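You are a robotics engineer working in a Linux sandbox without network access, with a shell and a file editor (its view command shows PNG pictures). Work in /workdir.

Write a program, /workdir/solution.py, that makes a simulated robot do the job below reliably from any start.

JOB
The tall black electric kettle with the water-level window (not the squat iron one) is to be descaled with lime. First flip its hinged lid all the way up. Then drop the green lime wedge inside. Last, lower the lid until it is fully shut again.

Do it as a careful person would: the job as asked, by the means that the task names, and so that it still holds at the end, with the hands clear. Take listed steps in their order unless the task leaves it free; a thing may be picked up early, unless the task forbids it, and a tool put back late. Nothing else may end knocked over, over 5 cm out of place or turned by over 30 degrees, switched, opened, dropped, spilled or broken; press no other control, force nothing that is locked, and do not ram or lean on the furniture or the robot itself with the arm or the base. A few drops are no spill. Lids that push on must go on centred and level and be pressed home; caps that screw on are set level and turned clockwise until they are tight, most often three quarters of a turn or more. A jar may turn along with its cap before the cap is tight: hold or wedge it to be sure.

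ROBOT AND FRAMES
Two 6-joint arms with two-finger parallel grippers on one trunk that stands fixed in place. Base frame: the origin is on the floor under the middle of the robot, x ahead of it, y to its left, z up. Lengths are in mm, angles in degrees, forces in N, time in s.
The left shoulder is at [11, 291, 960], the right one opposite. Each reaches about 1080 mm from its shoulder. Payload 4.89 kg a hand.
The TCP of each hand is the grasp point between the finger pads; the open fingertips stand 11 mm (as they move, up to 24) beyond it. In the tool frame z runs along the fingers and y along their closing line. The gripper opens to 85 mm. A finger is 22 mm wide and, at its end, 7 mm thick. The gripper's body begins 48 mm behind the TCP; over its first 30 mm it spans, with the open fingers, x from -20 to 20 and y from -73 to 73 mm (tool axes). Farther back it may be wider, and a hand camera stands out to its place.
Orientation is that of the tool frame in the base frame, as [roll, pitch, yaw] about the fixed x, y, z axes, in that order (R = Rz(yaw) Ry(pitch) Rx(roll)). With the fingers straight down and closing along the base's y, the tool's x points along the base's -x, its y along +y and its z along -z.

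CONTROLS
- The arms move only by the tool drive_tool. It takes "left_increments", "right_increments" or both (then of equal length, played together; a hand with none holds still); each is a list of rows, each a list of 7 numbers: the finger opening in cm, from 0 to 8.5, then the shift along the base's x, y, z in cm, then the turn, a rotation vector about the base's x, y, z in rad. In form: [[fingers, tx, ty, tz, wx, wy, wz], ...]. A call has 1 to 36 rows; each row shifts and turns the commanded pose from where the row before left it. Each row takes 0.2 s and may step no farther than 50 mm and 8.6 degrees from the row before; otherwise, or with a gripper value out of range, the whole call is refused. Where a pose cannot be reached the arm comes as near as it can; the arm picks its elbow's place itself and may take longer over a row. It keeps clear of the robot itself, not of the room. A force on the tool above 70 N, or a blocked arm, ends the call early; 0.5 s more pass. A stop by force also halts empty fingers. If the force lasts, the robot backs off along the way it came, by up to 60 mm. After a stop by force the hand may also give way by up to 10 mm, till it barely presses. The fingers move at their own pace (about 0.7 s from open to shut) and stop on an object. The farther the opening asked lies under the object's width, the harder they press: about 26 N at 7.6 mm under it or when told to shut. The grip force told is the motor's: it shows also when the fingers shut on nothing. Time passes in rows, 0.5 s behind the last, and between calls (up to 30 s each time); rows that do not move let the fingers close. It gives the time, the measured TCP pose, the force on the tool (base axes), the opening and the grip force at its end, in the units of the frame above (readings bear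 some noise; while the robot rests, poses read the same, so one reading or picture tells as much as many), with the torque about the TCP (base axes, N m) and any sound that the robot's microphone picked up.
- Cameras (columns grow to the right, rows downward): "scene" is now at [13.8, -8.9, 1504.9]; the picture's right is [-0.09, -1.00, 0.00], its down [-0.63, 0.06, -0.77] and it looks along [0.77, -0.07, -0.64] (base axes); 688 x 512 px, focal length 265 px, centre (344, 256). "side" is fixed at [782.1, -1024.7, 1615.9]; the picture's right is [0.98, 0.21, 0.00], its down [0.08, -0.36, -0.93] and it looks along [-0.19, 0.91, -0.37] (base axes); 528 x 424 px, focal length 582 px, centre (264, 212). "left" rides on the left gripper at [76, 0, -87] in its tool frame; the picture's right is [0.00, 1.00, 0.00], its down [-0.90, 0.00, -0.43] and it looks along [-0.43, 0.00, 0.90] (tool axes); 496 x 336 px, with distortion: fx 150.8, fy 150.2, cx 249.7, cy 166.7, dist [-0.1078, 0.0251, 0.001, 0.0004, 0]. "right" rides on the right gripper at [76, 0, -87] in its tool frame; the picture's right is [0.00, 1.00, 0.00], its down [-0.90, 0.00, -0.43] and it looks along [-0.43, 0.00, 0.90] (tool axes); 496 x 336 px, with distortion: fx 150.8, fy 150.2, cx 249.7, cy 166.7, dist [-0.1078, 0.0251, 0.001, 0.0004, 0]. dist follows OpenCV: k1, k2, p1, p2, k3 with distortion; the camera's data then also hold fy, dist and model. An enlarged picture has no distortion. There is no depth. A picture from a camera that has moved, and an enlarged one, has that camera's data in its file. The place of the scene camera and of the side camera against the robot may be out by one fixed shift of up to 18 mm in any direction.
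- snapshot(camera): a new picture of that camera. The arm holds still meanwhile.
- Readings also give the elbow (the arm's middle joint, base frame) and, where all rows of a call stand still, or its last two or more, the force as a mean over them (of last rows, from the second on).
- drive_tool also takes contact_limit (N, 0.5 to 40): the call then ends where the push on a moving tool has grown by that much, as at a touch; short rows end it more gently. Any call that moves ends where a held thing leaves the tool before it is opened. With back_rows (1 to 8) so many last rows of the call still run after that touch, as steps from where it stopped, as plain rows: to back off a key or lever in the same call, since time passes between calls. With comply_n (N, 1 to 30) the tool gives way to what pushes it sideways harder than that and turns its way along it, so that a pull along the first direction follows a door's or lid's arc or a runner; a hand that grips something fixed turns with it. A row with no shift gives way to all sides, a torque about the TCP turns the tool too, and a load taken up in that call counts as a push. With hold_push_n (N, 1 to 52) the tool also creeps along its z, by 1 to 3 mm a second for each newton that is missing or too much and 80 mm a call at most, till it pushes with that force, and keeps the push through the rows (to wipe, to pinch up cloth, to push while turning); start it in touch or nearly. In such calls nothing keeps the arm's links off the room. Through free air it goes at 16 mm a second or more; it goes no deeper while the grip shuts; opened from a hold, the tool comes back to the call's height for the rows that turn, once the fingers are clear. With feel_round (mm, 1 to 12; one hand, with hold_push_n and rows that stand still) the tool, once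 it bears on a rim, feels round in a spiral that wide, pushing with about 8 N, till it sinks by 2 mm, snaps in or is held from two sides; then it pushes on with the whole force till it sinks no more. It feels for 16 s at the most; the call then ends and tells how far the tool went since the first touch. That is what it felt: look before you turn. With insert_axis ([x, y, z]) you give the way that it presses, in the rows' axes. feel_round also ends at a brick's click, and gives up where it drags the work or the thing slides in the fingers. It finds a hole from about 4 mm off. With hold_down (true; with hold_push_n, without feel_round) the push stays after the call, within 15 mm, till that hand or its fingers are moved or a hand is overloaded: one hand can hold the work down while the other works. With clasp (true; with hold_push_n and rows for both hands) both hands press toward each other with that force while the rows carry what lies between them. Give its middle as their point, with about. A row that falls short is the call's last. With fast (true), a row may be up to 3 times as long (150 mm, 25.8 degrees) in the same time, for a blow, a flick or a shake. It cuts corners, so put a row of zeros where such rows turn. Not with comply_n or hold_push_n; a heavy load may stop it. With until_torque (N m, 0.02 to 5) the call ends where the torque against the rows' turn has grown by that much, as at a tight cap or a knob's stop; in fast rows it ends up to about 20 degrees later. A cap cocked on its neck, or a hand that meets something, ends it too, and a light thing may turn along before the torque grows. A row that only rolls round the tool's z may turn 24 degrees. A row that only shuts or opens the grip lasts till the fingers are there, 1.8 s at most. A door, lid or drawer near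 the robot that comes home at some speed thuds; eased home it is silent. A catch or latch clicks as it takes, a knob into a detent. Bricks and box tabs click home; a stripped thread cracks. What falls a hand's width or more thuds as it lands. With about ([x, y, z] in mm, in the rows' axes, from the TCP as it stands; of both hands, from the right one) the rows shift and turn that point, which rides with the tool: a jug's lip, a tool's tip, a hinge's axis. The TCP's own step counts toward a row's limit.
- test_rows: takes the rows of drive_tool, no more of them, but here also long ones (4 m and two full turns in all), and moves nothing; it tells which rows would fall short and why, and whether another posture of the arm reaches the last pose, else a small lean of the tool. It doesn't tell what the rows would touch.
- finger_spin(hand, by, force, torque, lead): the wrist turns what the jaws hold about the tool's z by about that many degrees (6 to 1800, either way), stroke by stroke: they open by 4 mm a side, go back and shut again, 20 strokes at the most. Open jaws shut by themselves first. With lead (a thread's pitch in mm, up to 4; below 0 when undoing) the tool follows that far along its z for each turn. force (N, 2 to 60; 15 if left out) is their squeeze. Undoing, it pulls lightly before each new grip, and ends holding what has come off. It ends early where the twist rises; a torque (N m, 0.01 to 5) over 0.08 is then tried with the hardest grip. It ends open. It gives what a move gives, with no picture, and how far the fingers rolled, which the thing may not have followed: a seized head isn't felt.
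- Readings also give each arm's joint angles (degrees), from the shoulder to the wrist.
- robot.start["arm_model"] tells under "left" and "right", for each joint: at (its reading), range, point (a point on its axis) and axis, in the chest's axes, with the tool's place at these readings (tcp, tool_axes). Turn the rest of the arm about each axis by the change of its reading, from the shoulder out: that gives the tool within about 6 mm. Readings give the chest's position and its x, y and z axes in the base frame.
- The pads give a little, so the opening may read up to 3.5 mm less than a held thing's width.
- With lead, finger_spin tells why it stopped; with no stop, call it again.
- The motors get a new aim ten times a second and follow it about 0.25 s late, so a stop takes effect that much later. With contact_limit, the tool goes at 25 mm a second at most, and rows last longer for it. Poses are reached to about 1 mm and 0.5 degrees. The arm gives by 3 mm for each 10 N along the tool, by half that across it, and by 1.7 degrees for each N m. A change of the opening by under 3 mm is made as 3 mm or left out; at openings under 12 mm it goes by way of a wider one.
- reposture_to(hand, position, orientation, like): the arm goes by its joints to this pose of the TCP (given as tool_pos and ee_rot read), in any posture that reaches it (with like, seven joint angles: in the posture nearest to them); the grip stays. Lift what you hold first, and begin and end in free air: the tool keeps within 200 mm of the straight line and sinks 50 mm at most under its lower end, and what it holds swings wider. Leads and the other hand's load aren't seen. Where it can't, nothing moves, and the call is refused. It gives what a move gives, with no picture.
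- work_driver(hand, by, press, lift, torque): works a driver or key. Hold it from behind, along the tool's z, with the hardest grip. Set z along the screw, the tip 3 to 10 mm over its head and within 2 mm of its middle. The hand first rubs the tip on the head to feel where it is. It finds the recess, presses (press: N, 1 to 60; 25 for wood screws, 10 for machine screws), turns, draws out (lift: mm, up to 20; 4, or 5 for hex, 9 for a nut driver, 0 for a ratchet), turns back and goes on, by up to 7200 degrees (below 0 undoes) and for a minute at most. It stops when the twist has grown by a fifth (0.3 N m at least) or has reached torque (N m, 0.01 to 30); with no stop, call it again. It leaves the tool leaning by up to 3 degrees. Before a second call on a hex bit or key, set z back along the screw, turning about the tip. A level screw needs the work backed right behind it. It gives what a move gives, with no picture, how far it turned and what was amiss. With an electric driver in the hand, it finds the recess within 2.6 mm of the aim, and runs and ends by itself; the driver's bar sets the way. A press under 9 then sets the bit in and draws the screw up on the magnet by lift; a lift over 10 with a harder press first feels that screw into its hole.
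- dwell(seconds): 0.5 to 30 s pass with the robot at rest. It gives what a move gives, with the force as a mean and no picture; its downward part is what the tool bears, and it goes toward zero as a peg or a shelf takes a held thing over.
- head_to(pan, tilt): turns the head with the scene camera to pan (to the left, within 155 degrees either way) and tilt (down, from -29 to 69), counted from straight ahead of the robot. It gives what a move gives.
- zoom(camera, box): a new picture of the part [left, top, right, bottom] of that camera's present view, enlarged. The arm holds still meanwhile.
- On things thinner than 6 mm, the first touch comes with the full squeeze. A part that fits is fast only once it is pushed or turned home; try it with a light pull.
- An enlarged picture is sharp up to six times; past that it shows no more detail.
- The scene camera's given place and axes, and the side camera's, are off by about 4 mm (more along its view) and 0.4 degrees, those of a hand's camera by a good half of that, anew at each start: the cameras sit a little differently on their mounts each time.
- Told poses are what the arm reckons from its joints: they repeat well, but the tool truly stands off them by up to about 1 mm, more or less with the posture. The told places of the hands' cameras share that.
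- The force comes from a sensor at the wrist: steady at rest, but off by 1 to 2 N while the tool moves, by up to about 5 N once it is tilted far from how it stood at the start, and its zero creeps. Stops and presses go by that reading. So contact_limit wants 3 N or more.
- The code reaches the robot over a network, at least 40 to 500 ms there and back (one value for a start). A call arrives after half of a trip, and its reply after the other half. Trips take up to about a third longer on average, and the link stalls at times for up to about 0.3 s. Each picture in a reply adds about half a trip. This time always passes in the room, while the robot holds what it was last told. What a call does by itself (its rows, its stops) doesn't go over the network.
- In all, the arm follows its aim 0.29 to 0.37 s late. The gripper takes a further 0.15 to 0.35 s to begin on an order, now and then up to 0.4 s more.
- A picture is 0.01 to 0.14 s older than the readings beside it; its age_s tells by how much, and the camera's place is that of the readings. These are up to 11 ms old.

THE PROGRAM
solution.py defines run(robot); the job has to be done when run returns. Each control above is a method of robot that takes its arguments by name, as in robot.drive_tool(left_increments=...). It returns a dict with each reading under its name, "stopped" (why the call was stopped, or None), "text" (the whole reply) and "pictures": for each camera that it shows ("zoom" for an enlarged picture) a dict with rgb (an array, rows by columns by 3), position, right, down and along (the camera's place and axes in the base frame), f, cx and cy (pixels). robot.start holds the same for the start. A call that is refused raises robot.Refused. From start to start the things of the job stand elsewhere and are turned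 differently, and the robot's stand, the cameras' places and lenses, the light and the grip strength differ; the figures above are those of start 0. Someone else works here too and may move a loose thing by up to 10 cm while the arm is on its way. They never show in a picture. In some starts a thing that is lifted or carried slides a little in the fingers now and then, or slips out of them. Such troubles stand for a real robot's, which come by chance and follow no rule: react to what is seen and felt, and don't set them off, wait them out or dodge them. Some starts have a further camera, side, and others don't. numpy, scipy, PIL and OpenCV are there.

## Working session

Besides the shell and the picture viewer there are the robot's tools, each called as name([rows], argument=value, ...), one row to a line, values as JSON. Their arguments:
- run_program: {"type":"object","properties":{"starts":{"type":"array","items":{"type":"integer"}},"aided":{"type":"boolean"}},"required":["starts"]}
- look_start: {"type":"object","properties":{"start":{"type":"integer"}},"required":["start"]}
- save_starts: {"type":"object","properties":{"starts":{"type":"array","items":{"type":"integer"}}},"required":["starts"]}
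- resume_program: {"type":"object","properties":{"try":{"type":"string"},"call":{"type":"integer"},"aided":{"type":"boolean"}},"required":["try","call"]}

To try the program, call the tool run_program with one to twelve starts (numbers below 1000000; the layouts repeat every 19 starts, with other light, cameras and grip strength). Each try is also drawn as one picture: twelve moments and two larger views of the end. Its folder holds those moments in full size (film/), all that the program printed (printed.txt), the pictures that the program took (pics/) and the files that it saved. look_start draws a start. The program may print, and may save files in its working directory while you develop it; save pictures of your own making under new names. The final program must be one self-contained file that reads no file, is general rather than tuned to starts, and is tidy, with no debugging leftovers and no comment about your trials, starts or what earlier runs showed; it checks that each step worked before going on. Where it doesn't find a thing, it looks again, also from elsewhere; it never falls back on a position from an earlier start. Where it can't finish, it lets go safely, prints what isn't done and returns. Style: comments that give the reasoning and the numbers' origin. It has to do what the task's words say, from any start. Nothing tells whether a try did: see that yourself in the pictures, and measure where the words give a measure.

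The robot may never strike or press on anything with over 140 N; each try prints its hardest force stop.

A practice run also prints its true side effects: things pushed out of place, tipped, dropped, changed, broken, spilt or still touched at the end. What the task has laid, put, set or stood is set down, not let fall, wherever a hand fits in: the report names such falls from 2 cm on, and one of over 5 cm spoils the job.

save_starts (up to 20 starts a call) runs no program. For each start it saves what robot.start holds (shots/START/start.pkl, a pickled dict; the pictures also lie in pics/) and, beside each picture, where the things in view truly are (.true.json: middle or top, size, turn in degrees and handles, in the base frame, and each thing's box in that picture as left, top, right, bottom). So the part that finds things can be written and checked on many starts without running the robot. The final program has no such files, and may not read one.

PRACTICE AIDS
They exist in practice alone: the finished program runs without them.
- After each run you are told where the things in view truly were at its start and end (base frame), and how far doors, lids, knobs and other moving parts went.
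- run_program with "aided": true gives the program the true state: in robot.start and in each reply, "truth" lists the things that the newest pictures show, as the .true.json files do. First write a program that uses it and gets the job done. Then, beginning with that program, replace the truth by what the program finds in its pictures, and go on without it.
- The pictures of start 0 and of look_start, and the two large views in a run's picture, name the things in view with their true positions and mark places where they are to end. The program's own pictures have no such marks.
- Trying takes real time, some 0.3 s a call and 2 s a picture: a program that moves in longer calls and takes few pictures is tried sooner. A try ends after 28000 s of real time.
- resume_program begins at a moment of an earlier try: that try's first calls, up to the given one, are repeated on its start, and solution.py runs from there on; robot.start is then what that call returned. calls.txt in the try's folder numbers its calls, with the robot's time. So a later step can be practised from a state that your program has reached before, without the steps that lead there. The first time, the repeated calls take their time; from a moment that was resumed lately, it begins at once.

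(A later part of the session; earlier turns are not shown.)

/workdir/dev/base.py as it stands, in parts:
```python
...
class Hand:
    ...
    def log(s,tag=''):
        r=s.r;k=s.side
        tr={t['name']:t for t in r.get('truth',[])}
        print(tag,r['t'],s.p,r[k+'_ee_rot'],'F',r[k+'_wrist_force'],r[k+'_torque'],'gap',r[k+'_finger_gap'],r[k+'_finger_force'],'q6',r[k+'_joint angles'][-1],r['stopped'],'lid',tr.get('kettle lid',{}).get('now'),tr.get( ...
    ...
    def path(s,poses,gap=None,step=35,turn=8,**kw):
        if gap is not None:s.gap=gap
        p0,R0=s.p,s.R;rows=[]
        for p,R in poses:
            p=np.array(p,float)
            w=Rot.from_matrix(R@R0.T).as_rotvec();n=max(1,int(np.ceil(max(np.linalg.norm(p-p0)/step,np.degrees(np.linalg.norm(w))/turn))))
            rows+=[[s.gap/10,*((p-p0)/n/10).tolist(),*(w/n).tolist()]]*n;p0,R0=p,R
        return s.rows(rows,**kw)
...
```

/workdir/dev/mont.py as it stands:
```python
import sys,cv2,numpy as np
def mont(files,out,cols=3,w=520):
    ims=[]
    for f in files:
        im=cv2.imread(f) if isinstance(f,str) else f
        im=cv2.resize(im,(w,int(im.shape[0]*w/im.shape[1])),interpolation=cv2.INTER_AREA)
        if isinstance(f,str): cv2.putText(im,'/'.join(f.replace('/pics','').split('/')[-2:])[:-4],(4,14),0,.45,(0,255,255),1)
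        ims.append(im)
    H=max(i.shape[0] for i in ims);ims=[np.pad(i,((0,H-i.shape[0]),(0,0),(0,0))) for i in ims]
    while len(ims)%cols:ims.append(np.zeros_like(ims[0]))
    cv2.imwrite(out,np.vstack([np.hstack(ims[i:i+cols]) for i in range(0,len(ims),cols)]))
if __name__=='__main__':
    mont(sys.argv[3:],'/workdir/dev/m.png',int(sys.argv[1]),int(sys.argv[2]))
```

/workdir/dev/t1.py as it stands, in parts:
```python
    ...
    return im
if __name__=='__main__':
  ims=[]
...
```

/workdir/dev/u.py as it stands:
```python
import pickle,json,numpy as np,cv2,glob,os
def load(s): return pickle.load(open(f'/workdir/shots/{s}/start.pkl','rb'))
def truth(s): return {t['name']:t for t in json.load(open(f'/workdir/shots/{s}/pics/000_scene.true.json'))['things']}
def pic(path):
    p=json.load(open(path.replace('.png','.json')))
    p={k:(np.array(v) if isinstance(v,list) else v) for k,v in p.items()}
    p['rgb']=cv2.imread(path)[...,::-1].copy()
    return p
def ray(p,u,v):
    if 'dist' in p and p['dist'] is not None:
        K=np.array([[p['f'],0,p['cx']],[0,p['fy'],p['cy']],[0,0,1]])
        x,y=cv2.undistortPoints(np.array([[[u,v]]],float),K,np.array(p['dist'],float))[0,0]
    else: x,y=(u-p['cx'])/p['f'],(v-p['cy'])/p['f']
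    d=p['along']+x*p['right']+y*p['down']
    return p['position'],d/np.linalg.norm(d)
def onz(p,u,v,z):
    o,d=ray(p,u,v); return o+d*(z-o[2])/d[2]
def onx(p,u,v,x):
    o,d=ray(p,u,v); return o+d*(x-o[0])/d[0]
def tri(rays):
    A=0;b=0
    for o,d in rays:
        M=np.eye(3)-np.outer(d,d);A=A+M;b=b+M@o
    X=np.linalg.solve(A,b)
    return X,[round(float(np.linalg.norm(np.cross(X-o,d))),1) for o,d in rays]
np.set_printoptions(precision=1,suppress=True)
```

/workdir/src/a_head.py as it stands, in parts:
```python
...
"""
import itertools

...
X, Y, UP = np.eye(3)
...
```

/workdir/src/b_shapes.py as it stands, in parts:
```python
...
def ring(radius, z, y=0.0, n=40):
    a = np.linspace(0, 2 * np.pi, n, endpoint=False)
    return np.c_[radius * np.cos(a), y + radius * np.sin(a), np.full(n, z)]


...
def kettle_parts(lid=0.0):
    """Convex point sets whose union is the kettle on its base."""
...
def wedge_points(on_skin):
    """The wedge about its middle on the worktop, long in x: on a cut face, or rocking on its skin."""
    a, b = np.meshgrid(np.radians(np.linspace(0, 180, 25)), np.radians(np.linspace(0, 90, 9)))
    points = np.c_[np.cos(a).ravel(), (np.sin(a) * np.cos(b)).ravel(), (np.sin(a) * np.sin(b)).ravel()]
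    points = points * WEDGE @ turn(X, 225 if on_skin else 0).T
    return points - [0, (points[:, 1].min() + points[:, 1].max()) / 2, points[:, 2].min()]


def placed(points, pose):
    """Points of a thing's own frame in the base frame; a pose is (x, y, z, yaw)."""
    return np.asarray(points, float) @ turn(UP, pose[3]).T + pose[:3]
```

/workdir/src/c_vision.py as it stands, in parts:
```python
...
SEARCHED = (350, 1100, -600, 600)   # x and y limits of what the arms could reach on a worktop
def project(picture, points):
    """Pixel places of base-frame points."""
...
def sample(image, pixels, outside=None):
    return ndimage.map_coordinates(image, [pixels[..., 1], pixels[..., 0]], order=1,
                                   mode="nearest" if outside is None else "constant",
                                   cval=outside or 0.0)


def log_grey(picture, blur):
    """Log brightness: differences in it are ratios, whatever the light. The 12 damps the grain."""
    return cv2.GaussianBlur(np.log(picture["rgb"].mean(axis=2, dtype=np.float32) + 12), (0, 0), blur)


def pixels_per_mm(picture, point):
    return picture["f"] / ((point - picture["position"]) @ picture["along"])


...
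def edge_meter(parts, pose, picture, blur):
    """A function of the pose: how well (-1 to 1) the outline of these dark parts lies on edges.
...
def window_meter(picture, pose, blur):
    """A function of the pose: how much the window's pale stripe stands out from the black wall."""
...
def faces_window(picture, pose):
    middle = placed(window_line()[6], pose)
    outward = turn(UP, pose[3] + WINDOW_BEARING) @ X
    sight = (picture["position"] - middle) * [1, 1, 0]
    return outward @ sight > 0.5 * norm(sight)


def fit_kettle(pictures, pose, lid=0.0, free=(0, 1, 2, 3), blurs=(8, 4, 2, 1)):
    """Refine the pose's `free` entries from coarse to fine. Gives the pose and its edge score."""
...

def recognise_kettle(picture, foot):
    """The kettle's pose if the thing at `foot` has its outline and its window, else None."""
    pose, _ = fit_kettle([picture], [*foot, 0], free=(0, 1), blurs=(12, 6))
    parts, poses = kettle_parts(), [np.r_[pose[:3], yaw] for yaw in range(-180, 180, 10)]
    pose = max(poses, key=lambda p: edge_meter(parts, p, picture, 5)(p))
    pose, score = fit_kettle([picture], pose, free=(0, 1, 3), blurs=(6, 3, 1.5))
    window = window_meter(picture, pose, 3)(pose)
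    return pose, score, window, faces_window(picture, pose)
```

View /workdir/start0/pics/000_scene.png

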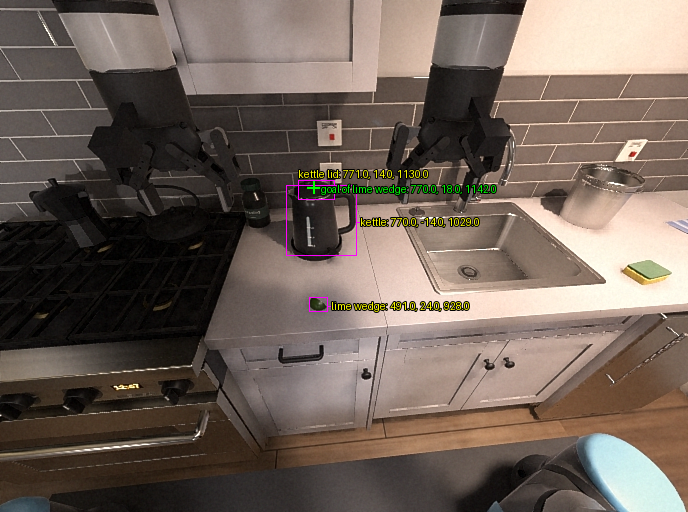

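View /workdir/start0/pics/000_side.png

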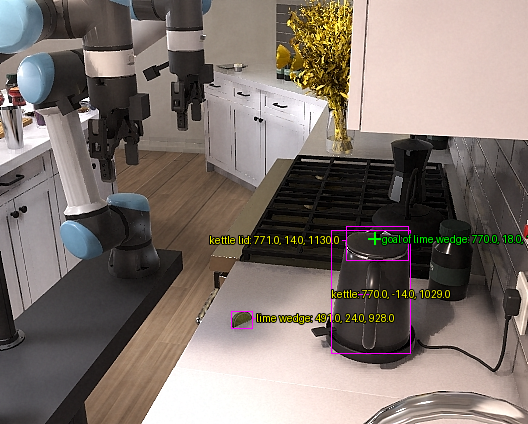

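```bash
cd /workdir; cat dev/e4.py; cat runs/007_start0/printed.txt | cut -c1-230 | head -60; ls runs/008_start0/pics runs/010_start11/pics; python3 - <<'E'
import sys; sys.path.insert(0,'dev')
from u import *
for s in range(19):
    T=truth(s); o=np.array(T['kettle lid']['pivot'])+[0,62,-215]
    l=T.get('lime wedge')
    d=load(s)
    print(s,o,l and (np.array(l['centre'])-o,l['yaw'],l['tilt']), 'side' in d['pictures'], d['chest position'])
print(load(0).keys()); print(load(0)['arm_model']['right'])
E
```

```text
def run(robot):
    T={t['name']:t for t in robot.start['truth']}
    knob=np.array(T['kettle lid']['handles'][0]);pv=np.array(T['kettle lid']['pivot']);o=pv+[0,62,-215]
    h=Hand(robot,'right');R=aim(12,25)
    swing(h,knob+[-200,-40,110],aim(12,45));h.log('view')
    h.go(knob-50*R[:,2]+[0,0,10],R,gap=45)
    h.go(knob-8*R[:,2]+[0,0,2],R,step=8);h.log('at')
    l=Hand(robot,'left');l.r=h.r
    L=aim(-65,40)
    swing(l,o+[-170,220,300],L,gap=0);l.log('view')
    tip=L@[-11,0,24]
    l.go(o+[-40,130,250]-tip,L)
    l.go(o+[0,70,222]-tip,L,step=15);l.log('hover')
    l.go(o+[0,70,200]-tip,L,step=2,contact_limit=4);l.log('touch')
    for k in range(3):
        l.rows([[0,0,0,-.1,0,0,0]]*2);l.log('press')
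    h.r=l.r;h.grip(0);h.log('grip')
    robot.snapshot(camera='side');robot.snapshot(camera='scene')
    p0,R0=h.p,h.R;a0=0
    def to(a):
        nonlocal a0
        rows=[];n=int(np.ceil(abs(a-a0)/2))
        for k in range(n):
            b0,b1=np.radians([a0+(a-a0)*k/n,a0+(a-a0)*(k+1)/n])
            rows.append([0,*((rv([b1,0,0])-rv([b0,0,0]))@(p0-pv)/10).tolist(),b1-b0,0,0])
        a0=a;h.rows(rows);h.log(str(a));print('      left',h.r['left_wrist_force'],h.r['left_tool_pos'])
    for a in [1,2,3,4,5,6,7,8,10,14,20]: to(a)
    l.r=h.r;l.go(l.p+[0,0,15]);l.go(l.p+[-60,120,30]);h.r=l.r;h.log('left off')
    for a in [30,45,60,72,78,80,82,84,86]: to(a)
    robot.snapshot(camera='side');robot.snapshot(camera='right')
    h.grip(45);h.log('open')
    h.go(h.p-60*h.R[:,2],step=10);h.log('back');robot.snapshot(camera='right')
    h.r=robot.dwell(seconds=10);h.log('dwell')
    robot.zoom(camera='scene',box=[260,140,380,265]);robot.snapshot(camera='left')
swing [ 19.9 -12.5  74.4  62.   89.9  20. ] [  32.4    3.5   89.2  135.9  104.2 -165.3] 0.23766084026584788
view 6.3 [ 570.    -8.8 1263. ] [-180.0, -44.9, 11.9] F [-2.3, -2.5, 2.6] [0.16, -0.02, 0.26] gap 85.1 0.1 q6 -165.2 None lid -0.0 [770.0, -14.0, 1029.0] 0 []
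at 10.2 [ 763.6   30.  1158. ] [179.6, -65.0, 12.5] F [-2.8, -2.9, 3.8] [0.03, 0.29, 0.38] gap 45.1 0.1 q6 -173.6 None lid -0.0 [770.0, -14.0, 1029.0] 0 []
swing [ 20.7 -11.6  73.7  62.1  90.   20.7] [-15.1  -6.3 101.  106.2  41.  105.1] 0.0031409926053235174
view 16.1 [ 599.8  238.1 1215.4] [-179.9, -50.1, -65.0] F [-2.8, 0.1, -1.6] [-0.19, -0.36, 0.3] gap 0.0 18.7 q6 105.2 None lid -0.0 [770.0, -14.0, 1029.0] 0 []
hover 19.8 [ 765.2   98.5 1160.1] [-179.9, -50.0, -65.1] F [-3.3, 0.4, -1.7] [-0.24, -0.38, 0.33] gap 0.0 19.0 q6 128.0 None lid -0.0 [770.0, -14.0, 1029.0] 0 []
touch 22.1 [ 764.8   98.6 1150.7] [-179.9, -50.0, -65.1] F [-2.1, 0.5, -1.2] [-0.22, -0.29, 0.24] gap 0.0 19.2 q6 128.1 stopped in row 8 (left hand): the force on the tool changed by as much as was asked; the commanded pose now li
press 23.2 [ 764.7   98.6 1150.6] [-179.7, -50.2, -65.3] F [-1.8, -0.2, 2.4] [-0.2, -0.32, 0.25] gap 0.0 19.6 q6 128.0 None lid -0.0 [770.0, -14.0, 1029.0] 0 []
press 24.3 [ 764.7   98.7 1150.6] [-179.6, -50.3, -65.4] F [-4.4, 0.3, 6.0] [-0.23, -0.29, 0.22] gap 0.0 19.2 q6 128.0 None lid -0.0 [770.0, -14.0, 1029.0] 0 []
press 25.5 [ 764.7   98.7 1150.6] [-179.4, -50.5, -65.6] F [-3.6, -0.1, 10.1] [-0.27, -0.34, 0.23] gap 0.0 18.9 q6 128.0 None lid -0.0 [770.0, -14.0, 1029.0] 0 []
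grip 27.0 [ 762.8   29.1 1158.8] [179.6, -65.1, 12.5] F [-5.4, -5.6, 5.1] [-0.07, 0.22, 0.17] gap 23.7 26.0 q6 -173.6 None lid -0.0 [770.0, -14.0, 1029.0] 0 []
1 28.4 [ 762.8   29.1 1158.9] [-179.2, -65.3, 11.3] F [-5.9, -3.6, 1.1] [-0.16, 0.2, 0.34] gap 23.7 25.8 q6 -173.2 None lid 0.0 [770.0, -14.0, 1029.0] 0 []
      left [-3.3, 0.3, 10.2] [764.7, 98.7, 1150.5]
2 29.3 [ 762.9   29.  1159.1] [-177.0, -65.2, 9.2] F [-5.4, -2.4, -2.0] [-0.14, 0.29, 0.33] gap 23.7 25.9 q6 -172.4 None lid 0.1 [770.0, -14.0, 1029.0] 0 []
      left [-3.9, 0.6, 9.8] [764.7, 98.7, 1150.5]
3 30.3 [ 763.    28.8 1159.3] [-174.1, -65.2, 6.6] F [-6.4, -3.4, -3.7] [-0.12, 0.32, 0.35] gap 23.7 25.6 q6 -171.4 None lid 0.1 [770.0, -14.0, 1029.0] 0 []
      left [-3.7, 0.1, 9.9] [764.8, 98.7, 1150.5]
4 31.2 [ 763.    28.8 1159.7] [-171.2, -65.1, 4.0] F [-6.2, -0.9, -5.7] [-0.05, 0.28, 0.38] gap 23.7 25.9 q6 -170.4 None lid 0.1 [770.0, -14.0, 1029.0] 0 []
      left [-3.7, -0.5, 10.1] [764.9, 98.7, 1150.5]
5 32.1 [ 763.    28.6 1159.8] [-169.6, -65.3, 2.6] F [-4.3, 0.0, -6.8] [-0.06, 0.36, 0.35] gap 23.7 25.9 q6 -170.0 None lid 0.1 [770.0, -14.0, 1029.0] 0 []
      left [-3.5, -0.3, 10.0] [764.9, 98.7, 1150.5]
6 33.1 [ 763.7   28.1 1159.9] [-166.0, -65.0, -0.5] F [-5.4, 0.6, -8.5] [-0.02, 0.29, 0.37] gap 23.3 25.9 q6 -168.8 None lid 0.1 [771.0, -14.0, 1029.0] 0 []
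      left [-2.2, -1.2, 10.9] [765.2, 98.3, 1150.5]
7 34.0 [ 763.7   27.9 1160. ] [-164.3, -64.8, -2.0] F [-3.8, 2.2, -10.3] [-0.01, 0.36, 0.37] gap 23.3 26.4 q6 -168.3 None lid 0.2 [771.0, -14.0, 1029.0] 0 []
      left [-2.7, -1.7, 10.7] [765.2, 98.3, 1150.5]
8 35.1 [ 763.7   27.3 1160.4] [-162.0, -64.8, -4.0] F [-4.8, 0.1, -11.7] [0.14, 0.37, 0.54] gap 23.3 25.7 q6 -167.6 None lid 0.4 [771.0, -14.0, 1029.0] 0 []
      left [-2.6, -1.6, 10.5] [765.2, 98.1, 1150.5]
10 36.0 [ 763.6   23.5 1170.2] [-156.1, -65.3, -9.8] F [-3.2, -5.6, -0.5] [0.14, 0.26, 0.31] gap 23.7 25.3 q6 -165.9 None lid 7.8 [771.0, -14.0, 1029.0] 0 []
      left [-2.1, -1.0, 10.6] [765.1, 98.2, 1150.5]
14 37.2 [ 763.3   20.6 1174.7] [-147.3, -64.5, -17.9] F [-1.9, -3.4, 2.0] [0.05, 0.33, 0.35] gap 23.7 25.8 q6 -162.9 None lid 11.6 [771.0, -14.0, 1029.0] 0 []
      left [-1.6, -0.8, 10.3] [765.1, 98.1, 1150.5]
20 38.5 [ 763.4   15.5 1181.4] [-134.8, -62.0, -28.9] F [-2.2, -3.6, 2.1] [-0.01, 0.34, 0.29] gap 23.7 25.8 q6 -158.1 None lid 17.7 [771.0, -14.0, 1029.0] 0 []
      left [-2.3, -0.9, 10.5] [765.1, 98.2, 1150.5]
left off 41.0 [ 763.4   15.7 1181.3] [-134.9, -62.1, -28.8] F [-2.9, -3.9, 2.6] [-0.04, 0.34, 0.32] gap 23.7 25.8 q6 -158.2 None lid 17.6 [771.0, -14.0, 1029.0] 0 []
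30 42.8 [ 763.4    5.8 1190.8] [-119.2, -56.2, -42.4] F [-3.7, -2.7, 2.4] [-0.01, 0.33, 0.45] gap 23.7 25.7 q6 -150.0 None lid 27.5 [771.0, -14.0, 1029.0] 0 []
      left [-2.8, 0.0, -1.4] [705.2, 218.1, 1190.0]
45 45.1 [ 763.3  -11.2 1201.5] [-103.6, -45.0, -54.5] F [-3.1, -1.1, 5.7] [-0.14, 0.54, 0.18] gap 23.7 26.4 q6 -137.0 None lid 42.3 [771.0, -14.0, 1029.0] 0 []
      left [-2.5, 0.0, -1.6] [705.1, 218.1, 1190.0]
60 47.5 [ 763.4  -31.2 1207.4] [-93.1, -32.1, -61.1] F [-3.7, -3.4, 6.0] [-0.29, 0.6, 0.2] gap 23.7 26.5 q6 -122.7 None lid 57.5 [771.0, -14.0, 1029.0] 0 []
      left [-2.6, -0.2, -1.5] [705.1, 218.1, 1190.0]
72 49.4 [ 763.3  -47.5 1208.5] [-86.9, -21.4, -63.7] F [-4.0, -2.9, 7.6] [-0.25, 0.5, 0.35] gap 23.7 25.8 q6 -110.8 None lid 69.4 [771.0, -14.0, 1029.0] 0 []
      left [-2.6, 0.0, -1.7] [705.1, 218.0, 1190.0]
78 50.8 [ 763.3  -55.7 1207.8] [-84.1, -16.0, -64.7] F [-4.5, -3.5, 7.0] [-0.29, 0.75, 0.27] gap 23.7 25.6 q6 -104.7 None lid 75.4 [771.0, -14.0, 1029.0] 0 []
      left [-2.8, -0.4, -1.5] [705.1, 218.1, 1190.0]
80 51.7 [ 763.3  -58.3 1207.4] [-83.1, -14.1, -65.0] F [-1.9, -2.9, 7.3] [-0.29, 0.89, 0.33] gap 23.7 25.9 q6 -102.7 None lid 77.5 [771.0, -14.0, 1029.0] 0 []
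      left [-2.6, 0.0, -1.5] [705.1, 218.1, 1190.0]
82 52.6 [ 763.3  -61.  1206.8] [-82.3, -12.5, -65.2] F [-4.4, -4.2, 7.9] [-0.3, 0.75, 0.36] gap 23.7 26.3 q6 -100.8 None lid 79.4 [771.0, -14.0, 1029.0] 0 []
      left [-2.9, -0.2, -1.3] [705.1, 218.0, 1190.0]
84 53.6 [ 763.5  -63.9 1206. ] [-81.4, -10.6, -65.3] F [-4.3, -4.2, 8.4] [-0.31, 0.73, 0.33] gap 23.7 25.8 q6 -98.7 None lid 81.4 [771.0, -14.0, 1029.0] 0 []
      left [-3.0, -0.1, -1.5] [705.1, 218.0, 1190.0]
86 54.5 [ 763.   -65.7 1205.7] [-80.7, -9.1, -65.4] F [-4.1, -2.4, 8.2] [-0.54, 0.72, 0.35] gap 23.7 25.7 q6 -97.1 None lid 82.0 [771.0, -15.0, 1029.0] 0 []
      left [-2.5, -0.4, -1.4] [705.1, 218.1, 1190.0]
open 56.7 [ 763.1  -65.8 1205.7] [-80.8, -9.2, -65.4] F [-4.2, -4.3, 4.2] [-0.4, 0.64, 0.41] gap 45.5 0.1 q6 -97.2 None lid 81.9 [771.0, -14.0, 1029.0] 0 []
back 58.7 [ 709.6  -92.5 1195. ] [-80.8, -9.2, -65.4] F [-4.5, -4.2, 4.4] [-0.39, 0.65, 0.37] gap 45.5 0.0 q6 -96.9 None lid 81.9 [771.0, -14.0, 1029.0] 0 []
dwell 69.5 [ 709.8  -92.5 1195.3] [-80.8, -9.2, -65.4] F [-4.4, -4.2, 4.1] [-0.39, 0.63, 0.39] gap 45.5 0.1 q6 -96.9 None lid 81.9 [771.0, -14.0, 1029.0] 0 []
runs/008_start0/pics:
056_left.json
056_left.png
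057_zoom.json
057_zoom.png
062_zoom.json
062_zoom.png
064_zoom.json
064_zoom.png
065_zoom.json
065_zoom.png
067_zoom.json
067_zoom.png
068_zoom.json
068_zoom.png
072_left.json
072_left.png
075_left.json
075_left.png
077_zoom.json
077_zoom.png
078_side.json
078_side.png
081_zoom.json
081_zoom.png
083_zoom.json
083_zoom.png

runs/010_start11/pics:
000_left.json
000_left.png
000_right.json
000_right.png
000_scene.json
000_scene.png
000_side.json
000_side.png
006_scene.json
006_scene.png
007_zoom.json
007_zoom.png
008_scene.json
008_scene.png
009_zoom.json
009_zoom.png
016_right.json
016_right.png
017_zoom.json
017_zoom.png
021_left.json
021_left.png
022_zoom.json
022_zoom.png
0 [770.  18. 915.] (array([-279.,    6.,   13.]), -126.0, 0) True [0.1, 0.1, 960.0]
1 [870.  18. 915.] (array([-247.,   61.,   13.]), -104.0, 0) True [-0.1, 0.1, 959.9]
2 [770.  18. 915.] (array([-18., 207.,  13.]), -136.0, 0) True [0.0, 0.1, 960.1]
3 [870.  18. 915.] (array([-212.,  185.,   13.]), -89.0, 0) True [0.1, -0.0, 960.0]
4 [870. -82. 915.] (array([-188.,  147.,   13.]), -107.0, 0) True [0.0, 0.0, 960.0]
5 [870.  18. 915.] (array([-245.,  195.,   13.]), -52.0, 0) True [0.1, 0.1, 959.9]
6 [770. -32. 915.] (array([-261.,   91.,   13.]), -82.0, 0) True [-0.0, -0.0, 960.2]
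7 [770.  18. 915.] (array([-281.,  170.,   13.]), -53.0, 0) True [-0.0, -0.2, 960.1]
8 [820. -32. 915.] (array([-202.,  199.,   13.]), 38.0, 0) True [-0.0, -0.1, 960.0]
9 [820. -82. 915.] (array([-137.,  248.,   13.]), 166.0, 0) True [-0.0, -0.0, 959.9]
10 [820. -32. 915.] (array([-183.,   85.,   13.]), 45.0, 0) True [-0.1, 0.1, 960.1]
11 [820.  18. 915.] (array([-303.,  250.,   13.]), -94.0, 0) True [-0.0, 0.0, 959.8]
12 [820.  18. 915.] (array([-32., 220.,  13.]), 49.0, 0) True [0.1, -0.1, 960.2]
13 [820. -82. 915.] (array([-182.,  122.,   13.]), 170.0, 0) True [0.1, 0.1, 960.1]
14 [870. -32. 915.] (array([-165.,  119.,   13.]), -126.0, 0) True [-0.1, 0.1, 959.9]
15 [820. -32. 915.] (array([-230.,   89.,   13.]), -160.0, 0) True [-0.1, 0.0, 960.0]
16 [770. -32. 915.] (array([-178.,  105.,   13.]), -135.0, 0) True [-0.0, -0.1, 960.2]
17 [870. -32. 915.] (array([ 16., 141.,  13.]), 142.0, 0) True [-0.0, 0.1, 960.0]
18 [820. -82. 915.] (array([-177.,   93.,   13.]), 150.0, 0) True [0.1, -0.0, 960.0]
dict_keys(['stopped', 'text', 't', 'left_tool_pos', 'left_ee_rot', 'left_wrist_force', 'left_torque', 'left_finger_gap', 'left_finger_force', 'left_joint angles', 'left_elbow', 'right_tool_pos', 'right_ee_rot', 'right_wrist_force', 'right_torque', 'right_finger_gap', 'right_finger_force', 'right_joint angles', 'right_elbow', 'chest position', 'chest axes', 'head pan, tilt', 'pictures', 'arm_model'])
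{'at': [19.85, -12.48, 0.0, 74.36, 61.97, 89.89, 19.98], 'range': [[-170.0, 170.0], [-95.0, 112.0], [0.0, 0.0], [2.0, 164.0], [-66.0, 273.0], [-170.0, 170.0], [-175.0, 175.0]], 'point': [[60.0, -420.0, 0.0], [13.1, -290.2, 0.0], [13.1, -290.2, 0.0], [-28.8, -444.6, 415.0], [296.4, -327.2, 599.7], [253.3, -207.8, 599.7], [347.4, -173.6, 499.9]], 'axis': [[0.0, 0.0, 1.0], [-0.3396, 0.9406, 0.0], [0.0, 0.0, 0.0], [-0.3396, 0.9406, 0.0], [0.3396, -0.9406, 0.0], [-0.9406, -0.3396, -0.0016], [0.0009, 0.0024, -1.0]], 'slides': [False, False, False, False, False, False, False], 'tcp': [347.5, -173.2, 357.8], 'tool_axes': [[-1.0, 0.0022, -0.0009], [0.0022, 1.0, 0.0024], [0.0009, 0.0024, -1.0]]}
```

```bash
cd /workdir; python3 dev/mont.py 3 500 runs/008_start0/pics/*{zoom,left}.png; ls runs/008_start0/pics/*{zoom,left}.png
```

```text
runs/008_start0/pics/056_left.png
runs/008_start0/pics/057_zoom.png
runs/008_start0/pics/062_zoom.png
runs/008_start0/pics/064_zoom.png
runs/008_start0/pics/065_zoom.png
runs/008_start0/pics/067_zoom.png
runs/008_start0/pics/068_zoom.png
runs/008_start0/pics/072_left.png
runs/008_start0/pics/075_left.png
runs/008_start0/pics/077_zoom.png
runs/008_start0/pics/081_zoom.png
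runs/008_start0/pics/083_zoom.png
```

View /workdir/dev/m.png

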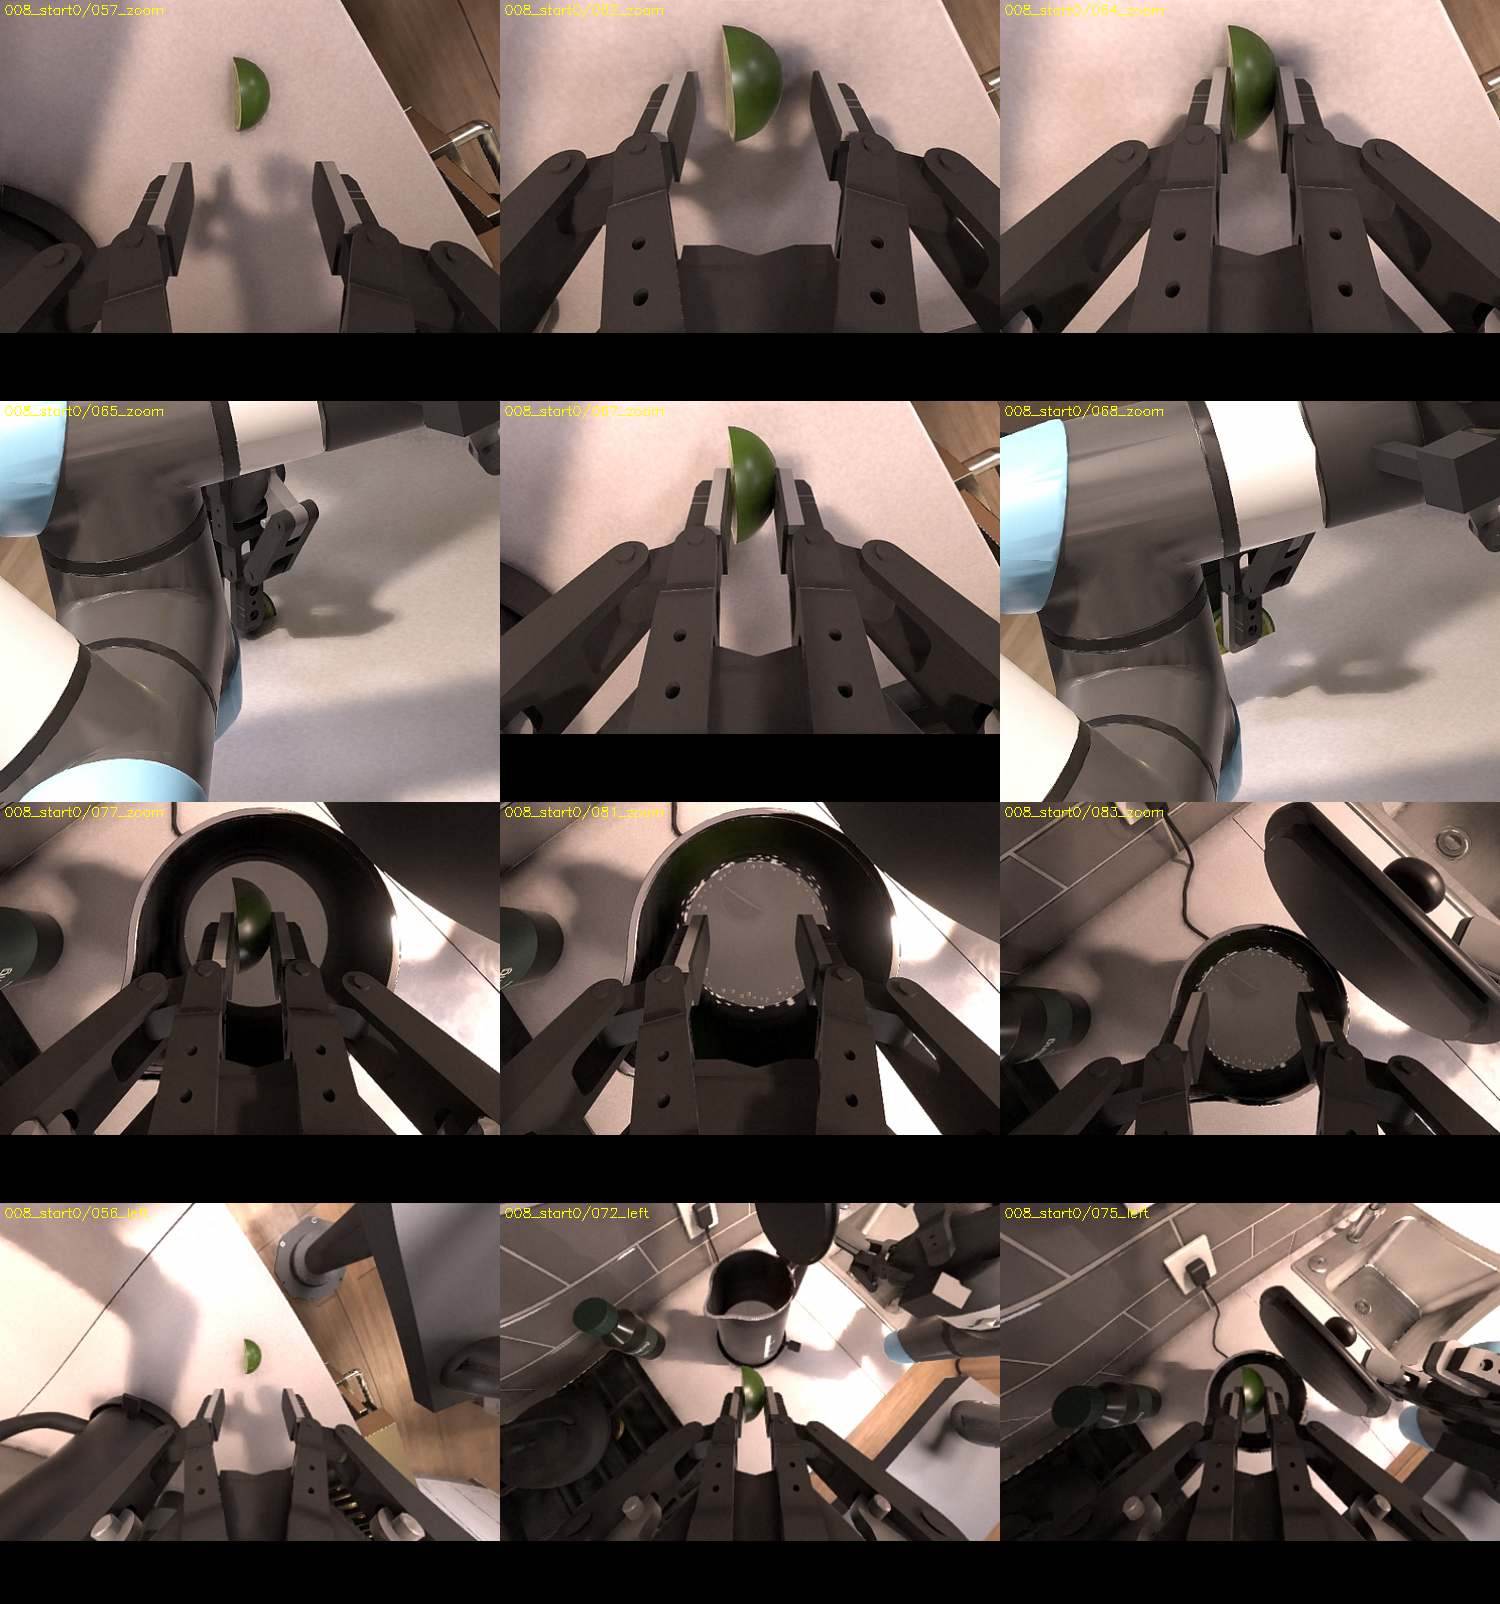

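```bash
cd /workdir/dev; cat > t2.py <<'E'
from t1 import *
def tints(picture):
    rgb=cv2.GaussianBlur(picture["rgb"].astype(np.float32),(0,0),.7)
    logs=np.log(rgb+8)
    t=logs[...,1:2]-logs[...,[0,2]]
    bright=rgb.mean(axis=2)
    pale=(bright>np.median(bright))&(rgb.max(axis=2)<250)
    return t-np.median(t[pale],axis=0), np.median(t[pale],axis=0)
ims=[]
for s in range(19):
    p=load(s)['pictures']['scene'];l=truth(s).get('lime wedge');b=l['box']
    t,w=tints(p);c=t[b[1]:b[3]+1,b[0]:b[2]+1].reshape(-1,2);c=c[np.argsort(-c.sum(1))[:len(c)//4]]
    m=(t[...,0]>.12)&(t[...,1]>.3)
    n,lab,st,ce=cv2.connectedComponentsWithStats(m.astype(np.uint8))
    print(s,np.round(w*100),np.round(np.percentile(c,[10,50,90],axis=0).T.ravel()*100),[(int(st[i,4]),tuple(int(v) for v in ce[i])) for i in range(1,n) if st[i,4]>8][:6],b[:2])
for f in ['008_start0/pics/057_zoom','008_start0/pics/062_zoom','008_start0/pics/077_zoom']+[f[8:-4] for f in sorted(glob.glob('../runs/010*/pics/*zoom.png')) if pic(f)['f']>1200]:
    p=pic('../runs/'+f+'.png');t,w=tints(p)
    ims+=[p['rgb'][...,::-1],np.dstack([np.clip(t[...,1]*300,0,255),np.clip(t[...,0]*500,0,255),255*((t[...,0]>.05)&(t[...,1]>.22))]).astype(np.uint8)]
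print(len(ims))
mont(ims[:32],'m.png',8,190)
E
python3 t2.py; grep -h "stopped" -m3 ../runs/007_start0/printed.txt | cut -c150-600; grep -rh "stopped in" ../runs/*/calls.txt | head -3
```

```text
0 [-13.   8.] [27. 32. 36. 46. 60. 79.] [(30, (641, 273)), (97, (316, 304))] [309, 297]
1 [-10.   7.] [23. 29. 31. 51. 61. 72.] [(23, (625, 242)), (85, (306, 258))] [300, 254]
2 [-5. -1.] [10. 19. 24. 38. 53. 71.] [(39, (353, 244))] [349, 239]
3 [-5. -2.] [21. 26. 29. 43. 55. 67.] [(74, (352, 241))] [346, 237]
4 [-15.   7.] [23. 30. 36. 44. 57. 77.] [(32, (656, 235)), (96, (275, 264))] [267, 259]
5 [-11.   3.] [19. 24. 27. 50. 60. 73.] [(144, (318, 297))] [308, 291]
6 [-8.  0.] [29. 32. 34. 52. 57. 67.] [(142, (315, 349))] [306, 343]
7 [-9.  5.] [23. 26. 29. 49. 56. 62.] [(259, (222, 373))] [209, 363]
8 [-4.  1.] [14. 19. 26. 53. 61. 75.] [(55, (334, 305))] [329, 299]
9 [-6. -7.] [11. 12. 24. 54. 62. 72.] [(38, (318, 279))] [315, 272]
10 [-6.  1.] [15. 17. 24. 49. 57. 67.] [(63, (325, 315)), (26, (680, 322))] [318, 310]
11 [-3. -1.] [23. 26. 29. 48. 57. 66.] [(170, (308, 345))] [300, 337]
12 [-6.  5.] [13. 17. 22. 54. 62. 72.] [(39, (256, 253)), (28, (621, 271))] [250, 250]
13 [-3. -4.] [13. 29. 34. 54. 64. 89.] [(40, (627, 298)), (98, (238, 363))] [234, 353]
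14 [-7. -6.] [25. 30. 36. 46. 62. 92.] [(32, (637, 327)), (105, (264, 356))] [258, 350]
15 [-11.   2.] [19. 29. 34. 38. 53. 83.] [(18, (583, 252)), (53, (275, 299))] [271, 292]
16 [-5.  2.] [28. 31. 35. 52. 62. 76.] [(120, (298, 324))] [292, 317]
17 [-3.  0.] [11. 12. 14. 55. 72. 86.] [(37, (326, 277))] [320, 273]
18 [-9. -2.] [13. 14. 26. 52. 65. 75.] [(36, (622, 217)), (116, (239, 288))] [234, 279]
46
 the force on the tool changed by as much as was asked; the commanded pose now lies on the row's line, as far along as the tool got lid -0.0 [770.0, -14.0, 1029.0] 0 []
```

View /workdir/dev/m.png

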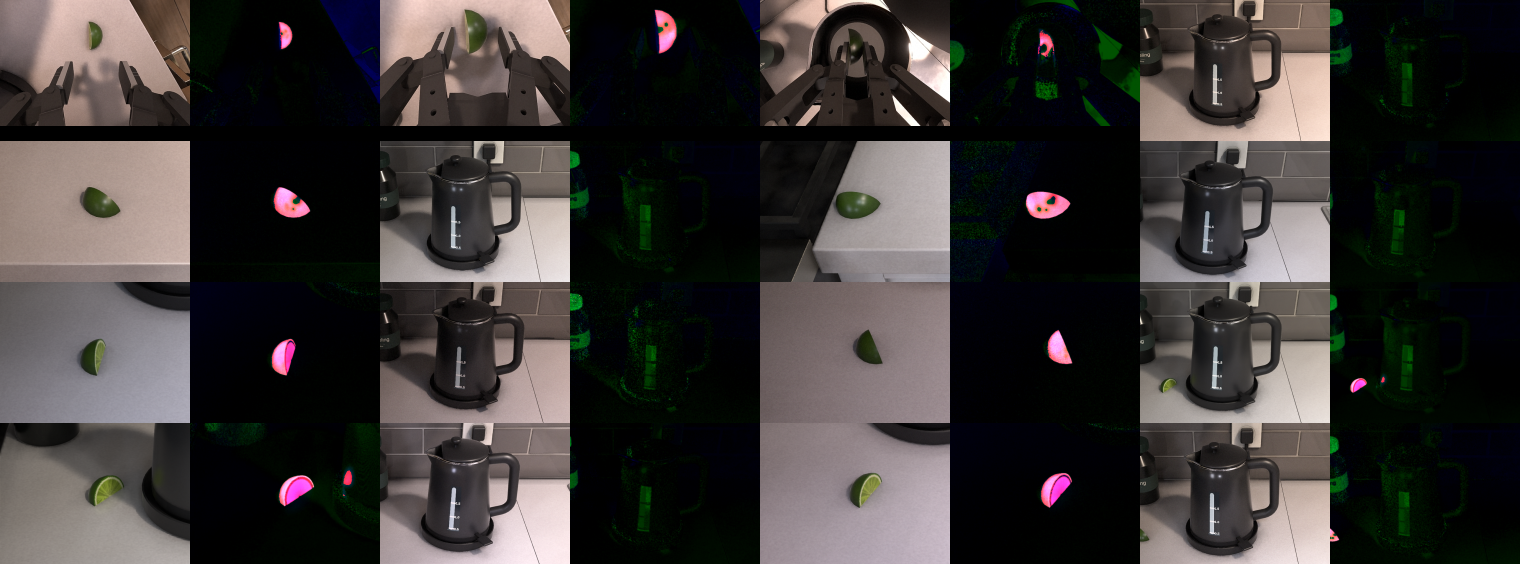

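```bash
cd /workdir; python3 - <<'E'
s=open('src/c_vision.py').read()
i=s.index('def recognise_kettle')
s=s[:i]+'''def is_kettle(pictures, pose, score):
    """The right kettle scores 0.4 or more on its edges, other dark things under 0.25."""
    return score > 0.3 and all(window_meter(picture, pose, 3)(pose) > 0.2
                               for picture in pictures if faces_window(picture, pose))


def guess_kettle(picture, foot):
    """The pose in which the kettle's outline best explains the dark thing at `foot`."""
    pose, _ = fit_kettle([picture], [*foot, 0], free=(0, 1), blurs=(12, 6))
    parts, poses = kettle_parts(), [np.r_[pose[:3], yaw] for yaw in range(-180, 180, 10)]
    pose = max(poses, key=lambda p: edge_meter(parts, p, picture, 5)(p))
    return fit_kettle([picture], pose, free=(0, 1, 3), blurs=(6, 3, 1.5))


def lid_angle(pictures, pose):
    """The lid's angle at which the kettle's outline fits best."""
    return max(np.linspace(0, LID_UP, 21), key=lambda angle: sum(
        edge_meter(kettle_parts(angle), pose, picture, 2)(pose) for picture in pictures))


def dark_places(picture, top):
    """Places (x, y) where the pale worktop is hidden by something under half as bright."""
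    x, y = np.meshgrid(np.arange(*SEARCHED[:2], 10.0), np.arange(*SEARCHED[2:], 10.0))
    places = np.c_[x.ravel(), y.ravel(), np.full(x.size, top)]
    grey = sample(log_grey(picture, 1.0), project(picture, places))
    return places[grey < np.percentile(grey, 65) - 0.8, :2]


def lime_green(picture):
    """A mask of the lime's colour. Pale, nearly grey pixels give the colour of the light.

    Against that, peel and flesh have 10 % or more of green over red and 40 % or more over blue;
    wood and brass are redder, and dark green paint is bluer.
    """
    rgb = cv2.GaussianBlur(picture["rgb"].astype(np.float32), (0, 0), 0.7)
    tint = np.log((rgb[..., 1:2] + 8) / (rgb[..., ::2] + 8))
    grey = rgb.mean(axis=2)
    pale = (grey >= np.median(grey)) & (rgb.max(axis=2) < 250) & (np.abs(tint).max(axis=2) < 0.3)
    if pale.any():
        tint -= np.median(tint[pale], axis=0)
    return (tint[..., 0] > 0.04) & (tint[..., 1] > 0.25)


Wedge = collections.namedtuple("Wedge", "pose on_skin misfit")


def fit_wedge(picture, pixels, place):
    """The wedge, lying near `place`, whose outline best matches these pixels; misfit in mm."""
    around = ring(1, 0, n=24)[:, :2].T
    seen, scale = (pixels @ around).max(axis=0), pixels_per_mm(picture, place)

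    def errors(values, shape):
        shown = project(picture, placed(shape, [*values[:2], place[2], values[2]]))
        return ((shown @ around).max(axis=0) - seen) / scale
    fits = []
    for on_skin, yaw in itertools.product((False, True), range(0, 360, 60)):
        fit = optimize.least_squares(errors, [*place[:2], yaw], args=(wedge_points(on_skin),), ftol=1e-3)
        fits.append(Wedge(np.insert(fit.x, 2, place[2]), on_skin, np.sqrt(np.mean(fit.fun ** 2))))
    return min(fits, key=lambda wedge: wedge.misfit)


def find_wedge(picture, top, tolerance):
    """The green patch on the worktop that is most like the wedge in size and shape, or None."""
    labels, _ = ndimage.label(ndimage.binary_closing(lime_green(picture)))
    wedges = []
    for label in np.flatnonzero(np.bincount(labels.ravel())[1:] >= 12) + 1:
        pixels = np.argwhere(labels == label)[:, ::-1].astype(float)
        u, v = (pixels.mean(axis=0) - [picture["cx"], picture["cy"]]) / picture["f"]
        sight = picture["along"] + u * picture["right"] + v * picture["down"]
        if sight[2] > -0.2:
            continue
        place = picture["position"] + sight * (top + 10 - picture["position"][2]) / sight[2] - 10 * UP
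        area = len(pixels) / pixels_per_mm(picture, place) ** 2      # the whole wedge: 500 to 1500
        if 200 < area < 2500 and SEARCHED[0] < place[0] < SEARCHED[1] and SEARCHED[2] < place[1] < SEARCHED[3]:
            wedges.append(fit_wedge(picture, pixels, place))
    return min((w for w in wedges if w.misfit < tolerance), key=lambda w: w.misfit, default=None)


'''
open('src/c_vision.py','w').write(s)
s=open('src/a_head.py').read().replace('import itertools','import collections\nimport itertools')
open('src/a_head.py','w').write(s)
E
cd dev; cat > t3.py <<'E'
from t1 import *
def tl(s):
    l=truth(s%19)['lime wedge'];return np.r_[l['centre'][:2],915,l['yaw']]
def show(tag,p,s):
    t=time.time();w=find_wedge(p,915,9)
    if w is None: print(tag,None);return
    d=w.pose-tl(s);d[3]=(d[3]+180)%360-180
    print(tag,d,w.on_skin,round(w.misfit,2),round(time.time()-t,1))
for s in range(19): show(s,load(s)['pictures']['scene'],s)
for f in sorted(glob.glob('../runs/010*/pics/*zoom.png')):
    p=pic(f)
    if p['f']>1200 and find_wedge(p,915,9): show(f[8:],p,int(f.split('start')[1].split('/')[0]))
for f in('056_left','057_zoom','062_zoom'): show(f,pic(f'../runs/008_start0/pics/{f}.png'),0)
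E
python3 t3.py
```

```text
0 [ 15.   -2.3   0.  164. ] True 3.69 0.1
1 [  0.5 -12.9   0.  155.7] True 3.65 0.1
2 [ 12.3   5.3   0.  -20.8] False 4.35 0.1
3 [ 11.3   5.2   0.  159.4] True 3.46 0.1
4 [ 16.    3.5   0.  158.3] True 3.59 0.1
5 [   1.4   -2.5    0.  -159. ] True 3.24 0.1
6 [ 14.6   7.5   0.  178.6] True 4.11 0.1
7 [   1.2   -2.7    0.  -169.1] True 3.04 0.1
8 [  5.    1.8   0.  178.6] False 3.25 0.1
9 [  17.5    1.5    0.  -177.8] False 3.04 0.1
10 [ 12.8   3.6   0.  175.8] False 4.04 0.1
11 [ 12.6   3.6   0.  165.3] True 2.77 0.1
12 [ 17.8  14.5   0.  173.4] False 2.85 0.1
13 [   5.8   10.4    0.  -176.6] False 3.45 0.1
14 [  0.  -21.8   0.  159.2] True 4.06 0.1
15 [ 17.   -2.8   0.  172. ] False 6.66 0.1
16 [ -4.1 -11.8   0.  167.1] True 3.84 0.1
17 [  26.3   -0.6    0.  -174. ] False 1.77 0.1
18 [  21.8   -5.     0.  -175.8] False 2.92 0.1
010_start0/pics/009_zoom.png [ 12.5  -5.1   0.  169.3] True 1.2 0.1
010_start11/pics/009_zoom.png [ 12.8  10.7   0.  178.6] False 1.23 0.1
010_start13/pics/009_zoom.png [   2.1    8.5    0.  -178.2] False 1.13 0.1
010_start15/pics/009_zoom.png [  15.4   -8.3    0.  -179.7] False 1.65 0.1
010_start17/pics/007_zoom.png [  23.6   -1.     0.  -176.9] False 0.55 0.1
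010_start17/pics/009_zoom.png [  23.    -1.5    0.  -178.6] False 0.42 0.1
010_start18/pics/009_zoom.png [  20.    -6.4    0.  -179. ] False 0.68 0.1
010_start2/pics/007_zoom.png [  6.1  -3.9   0.  -25.8] False 5.04 0.1
010_start2/pics/009_zoom.png [  3.1  11.4   0.  179.7] False 1.43 0.1
010_start3/pics/009_zoom.png [  9.8   8.6   0.  177. ] False 1.03 0.1
010_start6/pics/009_zoom.png [ 12.2   6.1   0.  178.1] False 1.55 0.1
010_start9/pics/009_zoom.png [  13.5    0.3    0.  -178.7] False 0.6 0.1
056_left [  -1.8    1.8    0.  -178.4] False 3.14 0.0
057_zoom [  -1.9    1.7    0.  -176.7] False 2.18 0.0
062_zoom [  -2.5    1.6    0.  -176.2] False 2.0 0.0
```

```bash
cd /workdir/dev; cat > t4.py <<'E'
from t1 import *
def drawl(p,top=915,k=3,r=45):
    w=find_wedge(p,top,9)
    px=project(p,placed(wedge_points(w.on_skin),w.pose));c=px.mean(0);R=r*pixels_per_mm(p,w.pose[:3]);k=150/R
    M=np.array([[k,0,150-k*c[0]],[0,k,150-k*c[1]]])
    im=cv2.warpAffine(p['rgb'][...,::-1].copy(),M,(300,300),flags=cv2.INTER_CUBIC)
    m=cv2.warpAffine(lime_green(p).astype(np.uint8)*255,M,(300,300))>127
    cv2.drawContours(im,cv2.findContours(m.astype(np.uint8),cv2.RETR_EXTERNAL,1)[0],-1,(255,0,0),1)
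    cv2.polylines(im,[cv2.convexHull(np.round((px-c)*k+150).astype(np.int32))],True,(0,0,255),1)
    cv2.putText(im,f'{w.on_skin} {w.misfit:.1f}',(4,14),0,.5,(0,255,255),1)
    return im
if __name__=='__main__':
  mont([drawl(pic(f'../runs/{f}.png')) for f in ['008_start0/pics/056_left','008_start0/pics/057_zoom','008_start0/pics/062_zoom']+[f'010_start{s}/pics/009_zoom' for s in(0,2,6,11,15,17,18)]],'m.png',5,300)
E
python3 t4.py
```

```text
(no output)
```

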